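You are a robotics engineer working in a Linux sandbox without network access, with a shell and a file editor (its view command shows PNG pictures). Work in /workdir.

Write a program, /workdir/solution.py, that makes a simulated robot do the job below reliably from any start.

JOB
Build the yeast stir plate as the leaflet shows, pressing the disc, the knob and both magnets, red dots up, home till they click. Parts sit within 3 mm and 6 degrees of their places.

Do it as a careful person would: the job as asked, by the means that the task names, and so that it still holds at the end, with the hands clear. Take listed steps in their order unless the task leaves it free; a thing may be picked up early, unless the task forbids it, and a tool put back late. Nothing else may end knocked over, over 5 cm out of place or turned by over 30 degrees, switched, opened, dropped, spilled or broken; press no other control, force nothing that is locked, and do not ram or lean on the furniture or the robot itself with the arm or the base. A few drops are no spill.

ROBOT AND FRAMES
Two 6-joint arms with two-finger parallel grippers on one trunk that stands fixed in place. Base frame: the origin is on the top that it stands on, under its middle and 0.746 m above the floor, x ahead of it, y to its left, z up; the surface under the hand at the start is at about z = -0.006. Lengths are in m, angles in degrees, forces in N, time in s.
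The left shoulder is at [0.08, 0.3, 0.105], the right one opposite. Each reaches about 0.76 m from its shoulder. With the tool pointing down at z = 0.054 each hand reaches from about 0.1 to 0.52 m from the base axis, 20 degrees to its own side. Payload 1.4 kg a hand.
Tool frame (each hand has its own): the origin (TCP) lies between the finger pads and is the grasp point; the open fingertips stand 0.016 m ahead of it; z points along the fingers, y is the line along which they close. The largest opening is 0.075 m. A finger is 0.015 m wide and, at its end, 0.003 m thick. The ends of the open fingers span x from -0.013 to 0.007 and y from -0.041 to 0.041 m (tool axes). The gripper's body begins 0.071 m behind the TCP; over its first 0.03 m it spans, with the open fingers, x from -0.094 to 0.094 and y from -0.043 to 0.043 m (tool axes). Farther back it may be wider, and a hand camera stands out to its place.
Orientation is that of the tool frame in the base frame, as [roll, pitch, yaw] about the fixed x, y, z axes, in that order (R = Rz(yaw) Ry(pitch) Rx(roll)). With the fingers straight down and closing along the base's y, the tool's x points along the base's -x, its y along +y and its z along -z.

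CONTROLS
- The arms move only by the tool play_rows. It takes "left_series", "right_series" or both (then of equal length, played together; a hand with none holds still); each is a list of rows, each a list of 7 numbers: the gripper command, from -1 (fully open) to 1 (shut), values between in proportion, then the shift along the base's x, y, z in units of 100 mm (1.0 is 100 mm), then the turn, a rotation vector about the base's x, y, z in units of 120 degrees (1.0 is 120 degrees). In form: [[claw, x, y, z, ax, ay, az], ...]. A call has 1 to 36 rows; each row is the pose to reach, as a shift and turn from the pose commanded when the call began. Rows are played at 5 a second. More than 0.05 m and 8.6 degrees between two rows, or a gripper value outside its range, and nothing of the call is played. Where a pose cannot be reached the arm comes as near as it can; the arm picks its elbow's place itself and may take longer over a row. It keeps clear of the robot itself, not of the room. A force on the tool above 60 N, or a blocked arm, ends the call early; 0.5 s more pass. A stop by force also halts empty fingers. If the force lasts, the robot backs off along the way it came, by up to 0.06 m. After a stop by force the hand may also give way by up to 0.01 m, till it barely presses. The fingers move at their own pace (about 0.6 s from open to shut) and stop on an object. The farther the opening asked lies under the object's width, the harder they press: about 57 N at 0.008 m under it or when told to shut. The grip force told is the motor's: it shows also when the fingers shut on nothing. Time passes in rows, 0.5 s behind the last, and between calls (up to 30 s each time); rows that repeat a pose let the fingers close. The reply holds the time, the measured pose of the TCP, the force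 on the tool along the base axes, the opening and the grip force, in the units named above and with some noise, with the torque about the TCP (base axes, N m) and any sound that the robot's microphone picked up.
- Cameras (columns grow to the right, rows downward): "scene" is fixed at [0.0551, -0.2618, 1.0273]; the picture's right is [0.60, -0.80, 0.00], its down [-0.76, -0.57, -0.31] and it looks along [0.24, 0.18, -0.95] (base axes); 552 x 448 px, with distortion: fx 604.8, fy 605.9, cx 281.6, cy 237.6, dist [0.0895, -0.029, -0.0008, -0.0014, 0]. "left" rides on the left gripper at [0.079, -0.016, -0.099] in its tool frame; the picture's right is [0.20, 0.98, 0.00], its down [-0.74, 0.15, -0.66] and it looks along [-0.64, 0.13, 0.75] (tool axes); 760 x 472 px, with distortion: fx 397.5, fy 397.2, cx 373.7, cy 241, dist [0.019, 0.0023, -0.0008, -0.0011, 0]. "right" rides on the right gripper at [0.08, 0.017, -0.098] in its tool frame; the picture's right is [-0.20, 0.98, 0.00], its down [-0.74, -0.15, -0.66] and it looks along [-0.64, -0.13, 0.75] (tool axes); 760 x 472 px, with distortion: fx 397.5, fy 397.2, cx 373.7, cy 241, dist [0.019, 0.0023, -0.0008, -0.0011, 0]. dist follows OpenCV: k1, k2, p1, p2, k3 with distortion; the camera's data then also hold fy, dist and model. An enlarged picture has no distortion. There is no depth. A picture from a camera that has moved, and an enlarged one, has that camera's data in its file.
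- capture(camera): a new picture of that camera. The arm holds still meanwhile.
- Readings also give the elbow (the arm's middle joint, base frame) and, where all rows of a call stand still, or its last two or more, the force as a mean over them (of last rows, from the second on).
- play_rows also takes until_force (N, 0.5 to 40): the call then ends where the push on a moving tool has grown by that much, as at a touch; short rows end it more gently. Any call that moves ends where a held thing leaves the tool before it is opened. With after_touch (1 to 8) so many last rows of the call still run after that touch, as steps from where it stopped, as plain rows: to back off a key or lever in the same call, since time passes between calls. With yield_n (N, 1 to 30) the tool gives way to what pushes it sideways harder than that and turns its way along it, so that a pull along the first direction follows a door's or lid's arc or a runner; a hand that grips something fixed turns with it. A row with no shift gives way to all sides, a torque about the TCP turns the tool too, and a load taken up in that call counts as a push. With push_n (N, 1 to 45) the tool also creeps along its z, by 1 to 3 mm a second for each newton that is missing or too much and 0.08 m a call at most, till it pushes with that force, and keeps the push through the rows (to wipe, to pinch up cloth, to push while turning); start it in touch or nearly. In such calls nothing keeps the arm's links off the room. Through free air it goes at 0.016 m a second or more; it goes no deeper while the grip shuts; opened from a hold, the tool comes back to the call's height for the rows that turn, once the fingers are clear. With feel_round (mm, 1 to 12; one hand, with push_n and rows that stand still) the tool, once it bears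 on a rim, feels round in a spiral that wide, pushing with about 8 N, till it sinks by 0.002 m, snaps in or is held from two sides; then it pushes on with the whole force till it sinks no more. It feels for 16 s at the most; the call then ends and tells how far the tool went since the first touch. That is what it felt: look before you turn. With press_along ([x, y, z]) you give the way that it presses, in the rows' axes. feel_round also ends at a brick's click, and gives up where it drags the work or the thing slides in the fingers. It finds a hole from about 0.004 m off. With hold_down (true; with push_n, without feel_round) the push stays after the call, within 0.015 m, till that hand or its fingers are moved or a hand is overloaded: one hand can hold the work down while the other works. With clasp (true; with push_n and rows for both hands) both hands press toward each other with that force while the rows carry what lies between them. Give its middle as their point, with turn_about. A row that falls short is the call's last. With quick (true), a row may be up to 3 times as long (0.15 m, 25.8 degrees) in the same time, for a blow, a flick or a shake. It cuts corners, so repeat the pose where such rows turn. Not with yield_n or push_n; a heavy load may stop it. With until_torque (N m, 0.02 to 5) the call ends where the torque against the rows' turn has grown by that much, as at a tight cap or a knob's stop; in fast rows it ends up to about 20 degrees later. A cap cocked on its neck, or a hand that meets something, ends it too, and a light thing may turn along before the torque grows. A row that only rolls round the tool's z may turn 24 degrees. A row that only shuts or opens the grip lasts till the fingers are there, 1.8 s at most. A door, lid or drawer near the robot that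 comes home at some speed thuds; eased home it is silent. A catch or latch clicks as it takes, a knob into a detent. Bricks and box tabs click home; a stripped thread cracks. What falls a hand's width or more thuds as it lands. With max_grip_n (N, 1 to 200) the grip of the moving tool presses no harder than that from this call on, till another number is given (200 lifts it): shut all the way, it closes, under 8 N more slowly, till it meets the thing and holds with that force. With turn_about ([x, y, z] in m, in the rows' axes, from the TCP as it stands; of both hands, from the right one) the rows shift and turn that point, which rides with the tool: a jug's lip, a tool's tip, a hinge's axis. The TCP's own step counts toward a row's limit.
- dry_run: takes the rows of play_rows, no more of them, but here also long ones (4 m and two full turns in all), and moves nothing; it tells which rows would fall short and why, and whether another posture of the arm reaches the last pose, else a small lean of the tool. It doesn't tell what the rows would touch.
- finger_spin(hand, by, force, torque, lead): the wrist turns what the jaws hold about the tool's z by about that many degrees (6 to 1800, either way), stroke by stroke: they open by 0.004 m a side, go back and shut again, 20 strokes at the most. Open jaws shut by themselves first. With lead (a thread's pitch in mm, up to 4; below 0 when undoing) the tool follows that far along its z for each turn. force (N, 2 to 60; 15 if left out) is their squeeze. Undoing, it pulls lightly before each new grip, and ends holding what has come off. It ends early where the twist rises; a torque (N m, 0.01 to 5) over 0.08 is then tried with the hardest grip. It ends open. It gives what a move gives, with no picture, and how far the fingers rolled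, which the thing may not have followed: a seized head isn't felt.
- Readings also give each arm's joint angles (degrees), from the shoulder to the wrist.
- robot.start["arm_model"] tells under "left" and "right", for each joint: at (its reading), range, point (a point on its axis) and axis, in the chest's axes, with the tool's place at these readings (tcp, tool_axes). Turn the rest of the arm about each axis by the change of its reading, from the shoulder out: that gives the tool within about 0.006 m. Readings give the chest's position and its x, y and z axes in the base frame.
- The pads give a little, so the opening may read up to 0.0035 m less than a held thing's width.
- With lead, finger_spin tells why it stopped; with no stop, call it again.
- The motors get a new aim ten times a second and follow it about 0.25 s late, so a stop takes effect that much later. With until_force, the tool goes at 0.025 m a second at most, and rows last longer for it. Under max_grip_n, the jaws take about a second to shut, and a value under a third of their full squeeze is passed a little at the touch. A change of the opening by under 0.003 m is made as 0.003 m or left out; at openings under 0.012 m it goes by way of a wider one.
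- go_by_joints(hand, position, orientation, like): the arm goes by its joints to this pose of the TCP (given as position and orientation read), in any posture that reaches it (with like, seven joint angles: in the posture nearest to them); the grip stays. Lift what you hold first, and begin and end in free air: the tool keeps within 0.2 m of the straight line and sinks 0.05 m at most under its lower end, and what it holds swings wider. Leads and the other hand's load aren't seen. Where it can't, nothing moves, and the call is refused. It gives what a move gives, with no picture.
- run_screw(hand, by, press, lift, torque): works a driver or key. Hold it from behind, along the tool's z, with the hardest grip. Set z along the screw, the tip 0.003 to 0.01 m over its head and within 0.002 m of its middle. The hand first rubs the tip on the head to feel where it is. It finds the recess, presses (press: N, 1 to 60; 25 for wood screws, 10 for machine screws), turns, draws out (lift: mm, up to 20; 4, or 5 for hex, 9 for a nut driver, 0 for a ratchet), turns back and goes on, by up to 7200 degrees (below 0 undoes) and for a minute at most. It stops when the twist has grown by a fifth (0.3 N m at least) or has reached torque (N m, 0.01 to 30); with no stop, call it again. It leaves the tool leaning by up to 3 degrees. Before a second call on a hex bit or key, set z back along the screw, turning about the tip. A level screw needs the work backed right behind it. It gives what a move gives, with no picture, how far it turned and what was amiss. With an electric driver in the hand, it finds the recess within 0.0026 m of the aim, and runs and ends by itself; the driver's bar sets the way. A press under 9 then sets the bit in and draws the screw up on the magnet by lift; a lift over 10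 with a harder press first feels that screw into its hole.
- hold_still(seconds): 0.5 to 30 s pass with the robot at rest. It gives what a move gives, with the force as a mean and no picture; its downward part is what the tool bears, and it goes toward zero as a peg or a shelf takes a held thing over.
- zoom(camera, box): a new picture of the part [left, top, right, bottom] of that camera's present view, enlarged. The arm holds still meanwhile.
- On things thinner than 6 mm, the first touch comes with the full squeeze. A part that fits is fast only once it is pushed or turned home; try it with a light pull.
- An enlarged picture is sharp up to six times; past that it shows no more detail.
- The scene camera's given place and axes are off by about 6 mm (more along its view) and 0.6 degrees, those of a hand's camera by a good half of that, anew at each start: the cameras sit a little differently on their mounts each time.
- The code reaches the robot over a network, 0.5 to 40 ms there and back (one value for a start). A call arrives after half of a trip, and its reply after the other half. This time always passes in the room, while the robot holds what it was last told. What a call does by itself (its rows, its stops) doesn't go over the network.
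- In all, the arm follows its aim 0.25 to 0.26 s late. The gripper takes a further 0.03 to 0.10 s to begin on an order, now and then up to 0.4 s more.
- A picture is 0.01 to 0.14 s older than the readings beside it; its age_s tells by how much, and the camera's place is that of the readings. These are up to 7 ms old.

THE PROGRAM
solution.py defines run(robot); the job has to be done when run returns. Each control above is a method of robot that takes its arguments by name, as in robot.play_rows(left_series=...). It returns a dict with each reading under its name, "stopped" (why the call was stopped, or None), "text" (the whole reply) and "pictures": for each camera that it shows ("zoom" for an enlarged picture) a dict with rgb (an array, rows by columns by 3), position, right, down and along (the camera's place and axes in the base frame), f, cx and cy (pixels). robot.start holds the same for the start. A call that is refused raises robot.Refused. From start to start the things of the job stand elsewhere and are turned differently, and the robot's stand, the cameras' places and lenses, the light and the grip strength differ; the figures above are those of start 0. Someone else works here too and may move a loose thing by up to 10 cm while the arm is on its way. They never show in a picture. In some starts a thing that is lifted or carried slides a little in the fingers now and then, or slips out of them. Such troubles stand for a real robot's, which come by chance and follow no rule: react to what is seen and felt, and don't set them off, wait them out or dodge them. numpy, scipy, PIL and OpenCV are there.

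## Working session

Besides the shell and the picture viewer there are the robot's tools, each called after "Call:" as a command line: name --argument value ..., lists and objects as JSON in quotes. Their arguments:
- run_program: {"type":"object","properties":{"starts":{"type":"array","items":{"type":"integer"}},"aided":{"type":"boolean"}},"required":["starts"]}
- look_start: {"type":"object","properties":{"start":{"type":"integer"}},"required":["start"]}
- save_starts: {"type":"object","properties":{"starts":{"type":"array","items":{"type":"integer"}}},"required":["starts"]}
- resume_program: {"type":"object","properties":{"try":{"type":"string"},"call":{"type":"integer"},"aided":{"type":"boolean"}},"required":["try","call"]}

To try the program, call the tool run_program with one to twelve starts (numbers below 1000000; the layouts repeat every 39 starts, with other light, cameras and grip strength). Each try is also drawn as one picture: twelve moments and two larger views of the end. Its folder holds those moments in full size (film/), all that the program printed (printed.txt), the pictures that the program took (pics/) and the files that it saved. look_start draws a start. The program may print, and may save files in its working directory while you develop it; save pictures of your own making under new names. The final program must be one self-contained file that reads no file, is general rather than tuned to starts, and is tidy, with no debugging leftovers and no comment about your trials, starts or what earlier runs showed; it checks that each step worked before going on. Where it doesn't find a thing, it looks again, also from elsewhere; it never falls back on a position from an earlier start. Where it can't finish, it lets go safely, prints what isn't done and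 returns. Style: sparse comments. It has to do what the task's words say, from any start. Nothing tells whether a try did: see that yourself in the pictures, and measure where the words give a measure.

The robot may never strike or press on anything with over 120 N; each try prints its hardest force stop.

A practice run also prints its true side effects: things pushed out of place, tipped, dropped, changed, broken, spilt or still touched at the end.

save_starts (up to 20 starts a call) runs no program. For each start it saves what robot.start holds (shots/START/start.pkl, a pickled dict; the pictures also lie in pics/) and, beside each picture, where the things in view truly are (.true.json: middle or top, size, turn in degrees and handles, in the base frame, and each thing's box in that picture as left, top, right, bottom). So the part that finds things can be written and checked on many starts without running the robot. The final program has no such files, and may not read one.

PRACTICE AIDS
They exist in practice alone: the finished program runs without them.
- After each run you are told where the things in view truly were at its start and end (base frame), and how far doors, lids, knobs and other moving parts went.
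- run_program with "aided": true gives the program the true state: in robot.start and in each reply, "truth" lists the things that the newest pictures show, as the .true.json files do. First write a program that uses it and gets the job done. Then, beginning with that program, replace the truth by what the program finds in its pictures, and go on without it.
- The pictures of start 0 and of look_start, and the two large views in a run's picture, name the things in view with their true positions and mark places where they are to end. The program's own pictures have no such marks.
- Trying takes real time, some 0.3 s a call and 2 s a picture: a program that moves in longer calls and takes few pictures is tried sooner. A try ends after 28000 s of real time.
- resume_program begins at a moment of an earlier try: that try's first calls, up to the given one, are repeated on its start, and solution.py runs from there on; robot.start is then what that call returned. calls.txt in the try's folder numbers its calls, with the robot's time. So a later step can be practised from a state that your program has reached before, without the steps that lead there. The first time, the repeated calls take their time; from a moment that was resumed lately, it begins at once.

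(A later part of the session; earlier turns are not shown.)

View /workdir/tmp/m.jpg

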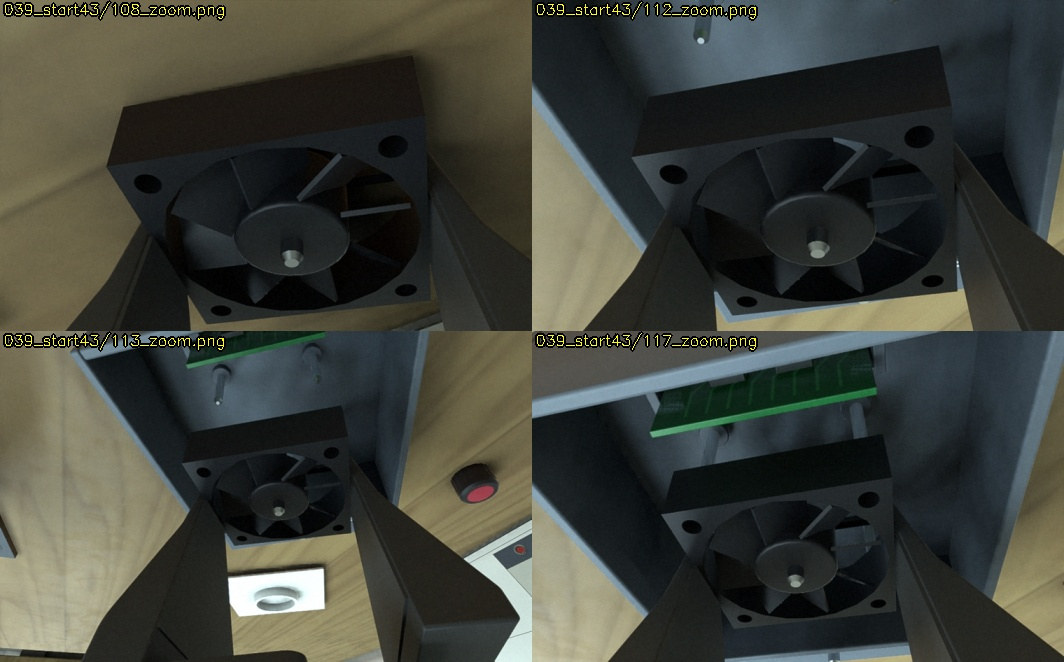

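```bash
cd /workdir && ls && wc -l src/* && cat build.sh && cat src/m_handle.py
```

```text
__pycache__
build.sh
dev.py
ds.py
ed.py
exp.sh
m.sh
mont.py
o.sh
pics
py.sh
r.sh
runs
s.sh
shots
solution.py
src
start0
t.sh
tmp
tr.py
   160 src/a_kin.py
    43 src/b_cam.py
   284 src/c_shapes.py
   161 src/d_fit.py
   138 src/e_world.py
   107 src/f_room.py
    83 src/g_leaflet.py
   215 src/h_arm.py
   212 src/i_spot.py
   397 src/j_bench.py
   345 src/k_plan.py
   151 src/l_look.py
   235 src/m_handle.py
   153 src/n_job.py
    88 src/x_dev.py
  2772 total
#!/bin/bash
# build.sh dev|final
cd /workdir
if [ "$1" = final ]; then cat src/[a-w]_*.py | grep -v '#D$' > solution.py; else cat src/[a-w]_*.py src/x_dev.py > solution.py; fi
python -m py_compile solution.py && wc -l solution.py


# ---------------------------------------------------------------- handling

class Handler:
    """Takes things, sets them down and puts them in, guided by the hand's camera."""

    def __init__(self, bench, plan, lookout):
        self.bench, self.world, self.plan, self.lookout = bench, bench.world, plan, lookout

    def level(self, thing, T):
        """The pose of a thing of the table with the place and heading of T."""
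        flat = T @ inv(resized(thing.rest, self.world.scale))
        return flat_pose(*flat[:3, 3], yaw_of(flat)) @ resized(thing.rest, self.world.scale)

    def pick(self, thing, move):
        arm, grip, root, rest = move.arm, move.grip, thing.root, thing.rest
        planned = target = thing.T @ grip.G
        arm.travel(above(target, HOVER), grip.wide + 12 * MM)
        for height in (18 * MM, 0):
            seen = self.level(root, self.lookout.check(arm, root))
            target = seen @ inv(root.T) @ thing.T @ grip.G
            shift, turn = gap(planned, target)
            dbg("  pick", thing.kind, shift / MM, turn / DEG)  #D
            if thing.rest is not rest or norm(shift) > 12 * MM or norm(turn) > 20 * DEG:
                raise Replan(f"the {thing.kind} has moved")
            if height:
                arm.set_opening(grip.wide)
            arm.settle(above(target, height), 0.5 * MM + height / 6)
        held, thing.lost_at = inv(arm.T) @ target @ inv(grip.G), thing.middle()
        arm.set_opening(0)
        dbg("  width", arm.width / MM, grip.width / MM, gap(arm.T, target)[0] / MM)  #D
        if not arm.grips(grip.width):
            arm.set_opening(grip.wide)
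            raise Setback(f"the {thing.kind} is not in the fingers")
        shift, turn = gap(pose(PAD), held @ grip.G @ pose(PAD))
        thing.ride(arm, pose(PAD + shift * [1, 0, 1], rot(turn * EY)) @ pose(-PAD) @ inv(grip.G))
        arm.load, arm.grip, arm.misses = thing, grip, 0
        self.watch_load(arm, lifted=False)
        arm.rise(20 * MM, 5 * MM)
        arm.rise(HOVER - 20 * MM)
        arm.check_load()

    def watch_load(self, arm, view=None, lifted=True):
        """Measures how the held thing sits in the fingers. Once lifted, it can only have slid down or swung."""
        thing, tool, scale = arm.load, arm.T, self.world.scale
        view = view or self.bench.close_up(arm, thing.corners())
        about_pad = inv(tool @ pose(PAD)) @ thing.T
        shape = Shape(1).joined([(self.bench.body(thing), pose(about_pad[:3, :3].T @ about_pad[:3, 3] / scale))])
        guess = pose(apply(tool, PAD), thing.T[:3, :3])
        axes = np.column_stack([np.cross(tool[:3, 1], EZ), tool[:3, 1], EZ])
        shifts, turns, drops = ([0.4, 0.4, 1], [0.7, 2.5, 2], (0, 2.5, 5)) if lifted else ([1.5, 0.7, 1], [0.7, 1, 3], (0,))
        stiffness, blockers = leeway(np.array(shifts), np.array(turns), axes=axes), self.bench.blockers(view, thing)
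        fits = [fit_shape([view], shape, shifted(guess, -drop * MM * EZ), scale, stiffness, blockers, (2.5, 1.2, 0.6))
                for drop in drops]
        fit = max(fits, key=lambda f: f.score + 0.1 * (f is fits[0]))
        dbg_held(view, thing, shape, fit, guess, axes, blockers)  #D
        if fit.score > 0.5:
            thing.offset = inv(tool) @ fit.T @ inv(guess) @ thing.T

    def release(self, arm, opening):
        arm.load = None
        arm.relax(2 * MM)
        arm.set_opening(opening)
        arm.rise(15 * MM, 6 * MM)
        arm.rise(HOVER - 15 * MM)

    def let_go(self, arm):
        """Lowers what is held onto whatever is under it."""
        self.lower(arm, shifted(arm.T, (self.world.table - arm.load.corners()[:, 2].min()) * EZ), 4 * MM)
        arm.load.lose()
        self.release(arm, arm.grip.wide)

    def put_down(self, arm, T, rest):
        thing = arm.load
        arm.travel(shifted(T @ inv(thing.offset), 30 * MM * EZ))
        self.watch_load(arm)
        target = T @ inv(thing.offset)
        arm.settle(shifted(target, 6 * MM * EZ), 2 * MM)
        self.lower(arm, shifted(target, -3 * MM * EZ), 4 * MM)
        arm.check_load()
        thing.stand(thing.T, rest, 3, 5)
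        thing.lost_at = thing.middle()
        self.release(arm, arm.grip.width + 18 * MM)
        self.lookout.check(arm, thing)

    def drag(self, thing, move):
        arm = move.arm
        arm.travel(shifted(thing.T @ move.grip.G, 25 * MM * EZ), OPEN)
        planned, seen = thing.T, self.level(thing, self.lookout.check(arm, thing))
        if norm(gap(planned, seen)[0]) > 20 * MM:
            raise Replan(f"the {thing.kind} has moved")
        target = shifted(planned @ move.grip.G, gap(planned, seen)[0])
        arm.set_opening(0)
        arm.settle(shifted(target, 10 * MM * EZ), 1.5 * MM)
        self.lower(arm, target, 4 * MM, mouth=-np.inf)
        start = arm.T
        shift, turn = gap(arm.read, shifted(arm.aim, -4 * MM * arm.stretch ** 2 * EZ))
        aims = [arm.aim_for(T) for T in [start] * 2 + stepped(start, shifted(start, move.goal), 4 * MM, DEG)]
        for first in range(0, len(aims), 3):
            shift[2] += 0.7 * max(target[2, 3] - arm.T[2, 3], 0)
            if arm.play([pose(aim[:3, 3] + shift, rot(turn) @ aim[:3, :3]) for aim in aims[first:first + 3]]):
                break
            dbg("    drag", gap(target, arm.T)[0] / MM, shift / MM, arm.force)  #D
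        dbg("  dragged", gap(start, arm.T)[0] / MM, arm.force)  #D
        thing.stand(shifted(seen, gap(start, arm.T)[0]), thing.rest, 8, 15)
        arm.relax()
        arm.rise(HOVER)
        arm.set_opening(OPEN)
        self.lookout.check(arm, thing)

    def line_up(self, arm, base, base_pose, seat, height):
        """Brings the held part that high over its seat on the base; returns the base's pose as seen from there."""
        bench, part = self.bench, arm.load
        for _ in range(4):
            arm.settle(shifted(base_pose @ seat @ inv(part.offset), height * EZ), 0.45 * MM)
            arm.check_load()
            view = bench.close_up(arm, np.vstack([part.corners(), part.corners(base_pose @ seat)]),
                                  (60 if part.kind == "top" else 20) * MM)
            self.watch_load(arm, view)
            blockers = bench.blockers(view, base)
            fit = fit_shape([view], bench.body(base), base_pose, self.world.scale,
                            leeway(np.array([1, 1, 0.5]), 0.3), blockers, (3, 1.5, 0.7))
            dbg_fit(bench, view, base, fit, blockers, gap(base_pose @ seat, fit.T @ seat)[0] / MM)  #D
            if fit.score > 0.45:
                base_pose = fit.T
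            elif not arm.misses:
                raise Setback(f"the {base.kind} is not clearly seen")
            shift, turn = gap(part.T, base_pose @ seat)
            dbg("  line", shift / MM, turn / DEG)  #D
            dbg_truth(bench, part.kind, False)  #D
            if norm(shift[:2]) < 0.7 * MM and norm(turn) < 1.2 * DEG:
                break
        return base_pose

    def lower(self, arm, target, firmly=6 * MM, mouth=np.inf):
        """Lowers the tool toward the pose till it bears on something, with most care above the mouth; returns what is left."""
        held_up, target = 0.0, pose(target[:3, 3], arm.T[:3, :3])
        while held_up < firmly * arm.stretch and arm.T[2, 3] > target[2, 3] - 3 * MM * arm.stretch:
            (shift, turn), before = gap(arm.T, target), arm.T[2, 3]
            step, gain = (1.2 * MM, 0.7) if -shift[2] > mouth else (2 * MM, 0.4 * (held_up < 3 * MM))
            arm.nudge(gain * shift * [1, 1, 0] - step * EZ, gain * turn)
            held_up = max(held_up + 0.9 * step - (before - arm.T[2, 3]), 0)
            dbg("    low", gap(target, arm.T)[0] / MM, held_up / MM, arm.force)  #D
        dbg("  lowered", gap(target, arm.T)[0] / MM, arm.force)  #D
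        return arm.T[2, 3] - target[2, 3]

    def feel_round(self, arm, target, depth):
        """Rubs the part round on what it bears on till it sinks to that height over its seat."""
        centre = arm.aim
        for radius in np.array([2, 3, 4, 5]) * MM:
            visited = []
            for quarter in np.split(np.linspace(0, 2 * np.pi, 16), 4):
                arm.play([shifted(centre, radius * np.array([np.cos(a), np.sin(a), 0])) for a in quarter])
                visited.append(gap(target, arm.T)[0])
                dbg("    feel", visited[-1] / MM, arm.force)  #D
                if visited[-1][2] < depth:
                    arm.nudge(gap(arm.aim, centre)[0] / 2)
                    return True
            centre = shifted(centre, -np.mean(visited, axis=0) * [1, 1, 0])
        return False

    def press(self, arm, target, force, clicks):
        """Presses down, with that force at the most, till there are more clicks."""
        while self.bench.clicks == clicks and arm.force[2] < force and arm.strain < 0.13 \
                and arm.T[2, 3] > target[2, 3] - (3 + force / 4) * MM:
            step = np.append(np.clip(0.3 * arm.force[:2], -2, 2), -5) * MM
            if arm.slide(shifted(arm.aim, step), 2 * MM, rest=2):
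                break
            dbg("    press", gap(target, arm.T)[0] / MM, arm.force)  #D

    def insert(self, arm, parent, goal, entry, force):
        """Sets the held part into its place on the parent and presses it with that force."""
        bench, part, base = self.bench, arm.load, parent.root
        seat, entry = inv(base.T) @ parent.T @ resized(goal, self.world.scale), entry * MM * self.world.scale
        planned = base.T @ seat
        hover = shifted(planned @ inv(part.offset), (entry + 30 * MM) * EZ)
        if part is bench.top:  # held aside at first, it leaves half of the case in sight
            asides = [shifted(hover, side * MM * base.T[:3, 1] - 10 * MM * EZ) for side in (55, -55, 30, -30, 0)]
            hover = min(asides, key=lambda T: effort(arm, T, arm.width, bench.obstacles(), 0) > 2)
        arm.travel(hover)
        self.watch_load(arm)
        base_pose, clicks = self.lookout.check(arm, base), bench.clicks
        if norm(gap(planned, base_pose @ seat)[0]) > 15 * MM or norm(gap(planned, base_pose @ seat)[1]) > 10 * DEG:
            raise Replan(f"the {base.kind} has moved")
        mouth = entry - 3.3 * MM
        for _ in range(3):
            base_pose = self.line_up(arm, base, base_pose, seat, entry + 3 * MM)
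            target = shifted(arm.T, gap(part.T, base_pose @ seat)[0])
            left = self.lower(arm, target, mouth=mouth)
            if left > mouth and bench.clicks == clicks and self.feel_round(arm, target, left - 2 * MM):
                left = self.lower(arm, pose([*arm.T[:2, 3], target[2, 3]]))
            if left < mouth or bench.clicks > clicks:
                break
            arm.relax()
        else:
            raise Setback(f"the {part.kind} does not go in")
        self.press(arm, target, force, clicks)
        part.ride(parent, goal)
        self.release(arm, arm.grip.width + 5 * MM)
        part.clicked = bench.clicks > clicks

    def push_home(self, part, move):
        """Presses a part that sits in its seat with the shut fingertips."""
        arm, clicks = move.arm, self.bench.clicks
        arm.travel(shifted(part.T @ move.grip.G, HOVER * EZ), 0)
        target = self.lookout.check(arm, part.root) @ inv(part.root.T) @ part.T @ move.grip.G
        arm.settle(shifted(target, 4 * MM * EZ))
        self.lower(arm, target)
        self.press(arm, target, 48 if SEATS[part.kind].clicks else 12, clicks)
        arm.relax()
        arm.rise(HOVER)
        part.clicked = self.bench.clicks > clicks

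    def inspect(self, arm, part):
        """Measures how far the part stands out of its seat; None if it isn't seen there."""
        bench, scale = self.bench, self.world.scale
        arm.set_opening(max(arm.width, 45 * MM))
        home = self.lookout.check(arm, bench.case) @ inv(bench.case.T) @ part.T
        view = bench.close_up(arm, part.corners(home), 12 * MM)
        blockers = bench.blockers(view, part)
        dbg_dump(part.kind, view, home, scale, blockers)  #D
        play = 3.5 * DEG * (part is bench.board)
        starts = [shifted(home, h * MM * EZ) for h in (0, 4, 8)] + [home @ spin(lean, EX) for lean in (-play, play) if play]
        fits = [fit_shape([view], part.shape, T, scale, leeway(np.array([0.5, 0.5, 3]), np.array([1, 1, 3])), blockers,
                          (2.5, 1.2, 0.7)) for T in starts]
        fit = max(fits, key=lambda f: f.score + 0.1 * (f is fits[0]))
        shift, turn = gap(home, fit.T)
        dbg("  SEATED", part.kind, shift / MM, turn / DEG, part.clicked)  #D
        dbg_truth(bench, part.kind, False)  #D
        if not bench.convincing(view, part, fit, blockers, 0.1):
            return None
        if part is bench.fan or part is bench.disc:
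            part.offset = part.offset @ flat_pose(*(shift @ home[:3, :3])[:2] / scale, 0, turn[2])
        return max(shift[2], norm(shift[:2])) + max(norm(turn[:2]) - play, 0) * np.ptp(part.shape.corners[:, 0]) / 2
```

```bash
cd /workdir && cat src/n_job.py src/x_dev.py && cat ed.py t.sh s.sh r.sh m.sh
```

```text
# ------------------------------------------------------------------ the job

class Job:
    def __init__(self, robot):
        self.bench = bench = Bench(robot)
        self.plan, self.lookout = Planner(bench), Lookout(bench)
        self.handler = Handler(bench, self.plan, self.lookout)
        self.steps = [bench.board, bench.fan, bench.disc, *bench.magnets, bench.top, bench.knob]
        self.trouble = None

    def carry(self, thing, move, rest):
        if not move:
            return self.drag(thing)
        dbg("CARRY", thing.kind, move.arm.hand, move.cost, move.goal[:3, 3])  #D
        if not thing.holder:
            self.handler.pick(thing, move)
        if thing is self.bench.board:
            return self.unload(move.arm)
        return self.handler.put_down(move.arm, move.goal, rest)

    def drag(self, thing):
        move = thing in self.steps and not thing.carrier and not thing.astray and self.plan.dragging(thing)
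        if not move:
            raise Setback(f"no grip reaches the {thing.kind}")
        dbg("DRAG", thing.kind, move.arm.hand, move.cost, move.goal)  #D
        self.handler.drag(thing, move)

    def put_in(self, part, move):
        dbg("FIT", part.kind, move.arm.hand, move.cost, -np.arcsin(move.grip.G[2, 0]) / DEG)  #D
        seat = SEATS[part.kind]
        if not part.holder:
            self.handler.pick(part, move)
        self.handler.insert(move.arm, self.plan.parent(part), move.goal, seat.entry, 22 if seat.clicks else 6)
        self.finish(part, move.arm)

    def finish(self, part, arm):
        """Checks a part in its seat, and presses it home if need be."""
        for pressed in range(3):
            proud = self.handler.inspect(arm, part)
            for side in (1, -1):
                if proud is None and not part.clicked:
                    proud = self.handler.inspect(self.lookout.face(part, unit(side * part.T[:3, 1] + EZ / 3)), part)
            if proud is None and not part.clicked:
                part.lose()
                raise Setback(f"the {part.kind} is not in its seat")
            part.fitted = part.clicked or proud < (2.2 + 0.7 * pressed) * MM and (pressed == 2 or not SEATS[part.kind].clicks)
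            move = not part.fitted and pressed < 2 and self.plan.pressing(part)
            if not move:
                break
            self.handler.push_home(part, move)
            arm = move.arm

    def unload(self, arm):
        bench, thing = self.bench, arm.load
        if thing is bench.board:
            self.lookout.find(bench.block)
            self.handler.insert(arm, bench.block, IN_BLOCK, 11, 0)
        else:
            self.carry(thing, self.plan.setting_down(thing), LYING if thing.rest is LYING else UPRIGHT)

    def advance(self, part):
        """Takes one step toward having the part in its seat."""
        plan, case = self.plan, self.bench.case
        for arm in self.bench.arms:
            if arm.load not in (None, part):
                self.unload(arm)
        self.lookout.find(case)
        if part.carrier is plan.parent(part):
            return self.finish(part, self.lookout.face(part, EZ))
        if part.holder:
            move = part.rest is UPRIGHT and part.holder.misses < 2 and plan.going_on(part)
            return self.put_in(part, move) if move else self.unload(part.holder)
        self.lookout.find(part)
        if part.kind == "magnet" and not part.end_seen:
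            self.lookout.find_dot(part)
        if part.astray:
            return self.carry(part, plan.righting(part), UPRIGHT)
        move, endings = plan.direct(part)
        if not endings or part.kind == "board" and (not move or plan.case_cost(case.T) > 2):
            self.carry(case, plan.shifting_case(part), UPRIGHT)
        elif part.rest is LYING:
            self.carry(part, *plan.raising(part, endings))
        elif move:
            self.put_in(part, move)
        else:
            self.carry(part, plan.handing_over(part, endings), UPRIGHT)

    def recover(self):
        """Eases the arms, and looks where everything is now."""
        for arm in self.bench.arms:
            arm.misses += 1
            with suppress(Setback):
                arm.relax()
            if arm.load and not arm.grips(arm.grip.width):
                thing, arm.load = arm.load, None
                thing.lose()
                with suppress(Setback):
                    self.lookout.find(thing)
        self.lookout.survey()

    def attempt(self, step, *arguments):
        """Takes a step; False if it met with a setback."""
        try:
            step(*arguments)
        except Replan as change:
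            dbg("REPLAN", change)  #D
            self.trouble = change
        except Exception as trouble:
            dbg("SETBACK", trouble if isinstance(trouble, Setback) else "Error " + traceback.format_exc())  #D
            self.trouble = trouble
            with suppress(Exception):
                self.recover()
            return False
        return True

    def next_part(self):
        left = [part for part in self.steps if not part.fitted]
        return min((part for part in left if part.kind == left[0].kind), key=lambda part: part.setbacks // 2, default=None)

    def build(self):
        self.attempt(self.lookout.take_stock)
        for arm in self.bench.arms:
            self.attempt(self.lookout.calibrate, arm)
        while (part := self.next_part()) and part.tries < 30 and part.setbacks < 9:
            self.plan.jitter = 0.15 * max(part.tries - 3, 0) + 0.3 * part.setbacks
            part.tries += 1
            part.setbacks += not self.attempt(self.advance, part)

    def withdraw(self):
        for arm, way in itertools.product(self.bench.arms, (self.unload, self.unload, self.handler.let_go)):
            if arm.load:
                self.attempt(way, arm)
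        self.attempt(self.lookout.survey)
        dbg_truth(self.bench)  #D

    def work(self):
        if self.attempt(self.lookout.orient):
            self.build()
            self.withdraw()
        left = [part.kind for part in self.steps if not part.fitted]
        silent = [part.kind for part in self.steps if SEATS[part.kind].clicks and not part.clicked]
        if left:
            print(f"Not done: {', '.join(left)} still to be put in ({self.trouble}).")
        elif silent:
            print(f"All parts are seen in their seats, but no click was heard from: {', '.join(silent)}.")
        else:
            print("The stir plate is built.")


def run(robot):
    Job(robot).work()


import os, pickle, traceback
np.set_printoptions(precision=2, suppress=True, linewidth=200)
DBG = {"out": None, "n": 0, "truth": None, "clock": 0, "calls": 0, "pics": 0, "save": True}
SHORTN = {'stir plate case': 'case', 'speed board': 'board', 'fan': 'fan', 'stir plate top': 'top', 'magnet disc': 'disc', 'magnet': 'magnet', 'speed knob': 'knob', 'slotted block': 'block'}
def dbg(*a):
    if DBG["out"] is None: DBG["out"] = open("out.txt", "w")
    print("%d|%.0f" % (DBG["calls"], DBG["clock"]), *[round(float(x), 3) if isinstance(x, (float, np.floating)) else x for x in a], file=DBG["out"], flush=True)
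def dbg_reply(r):
    if "clock" not in r:
        if "heard" in r["text"]: dbg("  TEXT in picture", r["text"])
        return
    DBG["clock"] = r["clock"]
    x = [l[:260] for l in r['text'].split('\n') if not l.startswith(('left_', 'right_', 'left joints', 'right joints', 'chest', 'clock', 'stops so far', 'hardest'))]
    if x: dbg("  TEXT", x)
def dbg_draw(view, name, points, corners, size=420):
    if not DBG["save"]: return ""
    im = (255 * (view.rgb[..., ::-1] / 255.) ** 0.65).astype(np.uint8)
    uv = np.clip(view.project(corners), 0, view.size)
    c = (uv.min(0) + uv.max(0)) / 2; h = max(np.ptp(uv, axis=0).max() * 0.6, 10); k = size / (2 * h)
    im = cv2.warpAffine(im, np.array([[k, 0, -k * (c[0] - h)], [0, k, -k * (c[1] - h)]]), (size, size))
    for u in (view.project(points) - c + h) * k:
        cv2.circle(im, (int(u[0] * 16), int(u[1] * 16)), 10, (0, 255, 0), -1, cv2.LINE_AA, 4)
    DBG["n"] += 1
    cv2.imwrite("f%03d_%s.jpg" % (DBG["n"], name), im)
    return "f%03d" % DBG["n"]
def dbg_fit(bench, view, thing, fit, blockers, *more):
    shape = bench.body(thing)
    n = dbg_draw(view, thing.kind, visible_edges(view, shape, fit.T, fit.scale, blockers)[0], apply(fit.T, shape.corners * fit.scale))
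    dbg("  fit", n, thing.kind, "%.2f n%d" % (fit.score, fit.count), *more)
def dbg_held(view, thing, shape, fit, guess, axes, blockers):
    n = dbg_draw(view, "held", visible_edges(view, shape, fit.T, fit.scale, blockers)[0], apply(fit.T, shape.corners * fit.scale))
    d, w = gap(guess, fit.T)
    dbg("  held", n, thing.kind, "%.2f n%d" % (fit.score, fit.count), d @ axes / MM, w @ axes / DEG)
def dbg_magnet(bench, view, middle, scores, k, T, ray):
    m = apply(T, EZ * bench.world.scale * MAGNET_HEIGHT / 2)
    T = shifted(T, view.T[:3, 3] + ray * norm(m - view.T[:3, 3]) - m)
    n = dbg_draw(view, "magnet", apply(T, SHAPES["magnet"].corners * bench.world.scale), middle + box_corners(-1, 1, -1, 1, 0, 0) * 0.02, 260)
    dbg("  magnet", n, middle[:2], "k", k, "%.2f rival %.2f lying %.2f up %.2f" % (scores[k], scores[(k + 18) % 36], scores[:36].max(), scores[36]))
def dbg_dump(kind, view, T, scale, blockers):
    pickle.dump((kind, {k: getattr(view, k) for k in ("rgb", "size", "focal", "centre", "dist", "T")}, T, scale, blockers), open("d%03d_%s.pkl" % (DBG["n"], kind), "wb"))
def true_T(t, sc):
    T = flat_pose(*t['centre'][:2], t['foot_top_z'][0], t['yaw'] * DEG)
    return T @ pose((0, 25 * MM * sc, 0)) if 'case' in t['name'] else T
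def dbg_state(bench):
    o = []
    for t in bench.things:
        if not t.on_table: o.append(t.kind + ":-"); continue
        c = [x for x in DBG["truth"] or [] if SHORTN.get(x["name"]) == t.kind]
        if not c: o.append(t.kind + "?" * t.missing + "@%d,%d" % tuple(t.middle()[:2] / MM)); continue
        x = min(c, key=lambda x: norm(x["centre"] - t.middle()))
        per = {"fan": 90, "top": 90, "disc": 180, "block": 180, "knob": 1e-9}.get(t.kind, 360)
        o.append("%s%s(%.0f,%.0f,%.0f)" % (t.kind, "?" * t.missing, *(t.middle() - x["centre"])[:2] / MM, wrap(yaw_of(t.T) / DEG - x["yaw"], per)))
    dbg("  state s=%.3f z=%.1f" % (bench.world.scale, bench.world.table / MM), *o)
def dbg_truth(bench, kind=None, fresh=True):
    if not DBG["truth"]: return
    if fresh: bench.robot.hold_still(seconds=0.5); pickle.dump((bench.world.__dict__, DBG["truth"]), open("world.pkl", "wb"))
    c = [x for x in DBG["truth"] if "case" in x["name"]]
    if not c: return
    C = true_T(c[0], bench.world.scale); o = []
    for x in DBG["truth"]:
        k = SHORTN.get(x["name"]); p = apply(inv(C), x["centre"]) / bench.world.scale
        if k and k != "case" and (kind == k or kind is None) and norm(p[:2]) < 0.12:
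            o.append("%s(%.1f,%.1f z%.1f yaw%.0f tilt%d)" % (k, *p[:2] / MM, (x["foot_top_z"][0] - C[2, 3]) / MM / bench.world.scale, wrap(x["yaw"] - c[0]["yaw"], 360), x["tilt"]))
    dbg("  TRUTH", *o)
class Spy:
    def __init__(s, r):
        s.r = r; s.start = r.start; s.Refused = r.Refused; DBG["truth"] = r.start.get("truth")
    def __getattr__(s, name):
        def call(**kw):
            out = getattr(s.r, name)(**kw); DBG["calls"] += 1
            if out.get("truth"): DBG["truth"] = out["truth"]
            return out
        return call
import contextlib
@contextlib.contextmanager
def suppress(kind):
    try: yield
    except kind as e: dbg("SETBACK (suppressed)", e if isinstance(e, Setback) else "Error " + traceback.format_exc())
if "run" in globals():
    _run = run
    def run(robot):
        t = time.process_time()
        try: _run(Spy(robot))
        except Exception:
            dbg("Error", traceback.format_exc())
        dbg("END cpu", time.process_time() - t)
import sys
def sub(f,a,b,n=1):
    p='/workdir/src/'+f; s=open(p).read()
    assert s.count(a)>=1, (f,'NOT FOUND',a[:70])
    assert n!=1 or s.count(a)==1, (f,'AMBIGUOUS',a[:70])
    open(p,'w').write(s.replace(a,b))
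def between(f,a,b,new):
    p='/workdir/src/'+f; s=open(p).read(); i=s.index(a); j=s.index(b,i+1) if b else len(s)
    open(p,'w').write(s[:i]+new+s[j:])
#!/bin/bash
# t.sh run : troubles only
for r in "$@"; do for d in runs/${r}_start*; do echo -n "== ${d#runs/} snaps $(grep -c 'heard: snap' $d/out.txt): "; grep -E "DROPPED|FALLEN|SETBACK|REPLAN|Error|END|TEXT" $d/out.txt | grep -v "heard: snap'\]" | sed 's/|[0-9]*//; s/  */ /g; s/is not where it was/?/; s/hand out of reach, approached as far as the arm can/OOR/; s/ the / /g; s/SETBACK/SB/; s/REPLAN/RP/' | cut -c1-${C:-90} | tr '\n' ';' | cut -c1-${N:-900}; done; done
#!/bin/bash
# s.sh run... : one-screen summary
for r in "$@"; do for d in runs/${r}_start*; do echo "== $d"; grep -E "DROPPED|FALLEN|CARRY|FIT|DRAG|SETBACK|REPLAN|SEATED|Error|END|TEXT|NOT DONE" $d/out.txt | grep -v "heard: snap'\]" | sed 's/\[ */[/g; s/  */ /g; s/ \]/]/g' | python -c "
import sys,re
o=[]
for l in sys.stdin:
    l=l.strip(); n,l=l.split(' ',1) if '|' in l[:9] else ('',l); n=n.split('|')[0]
    if l.startswith('SEATED'):
        v=[abs(float(x)) for x in re.findall(r'-?\d+\.\d*',l)]; l='ok' if max(v[:3])<1.3 and max(v[3:])<2.5 else l
        o.append(l)
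    elif l.startswith('FIT'): w=l.split(); o.append(f'{n}:{w[1]}-{w[2][0]}')
    elif l.startswith('CARRY'): w=l.split(); o.append(f'{n}:carry {w[1]}-{w[2][0]}')
    else: o.append(n+':'+l[:110])
print('; '.join(o)[:${N:-1300}])
"; done; done
#!/bin/bash
# r.sh run from to [exclude] : out.txt by call numbers
awk -F'|' -v a=$2 -v b=$3 '$1+0>=a && $1+0<=b' runs/$1/out.txt | grep -vE "${4:-^$}" | sed 's/\[ */[/g; s/  */ /g; s/ \]/]/g; s/|[0-9]*//' | cut -c1-${W:-150}
#!/bin/bash
# m.sh rundir cols scale n n n
d=runs/$1; c=$2; s=$3; shift 3
python mont.py tmp/m.jpg $c $s $(for n in "$@"; do ls $d/f$(printf %03d $n)_*; done)
```

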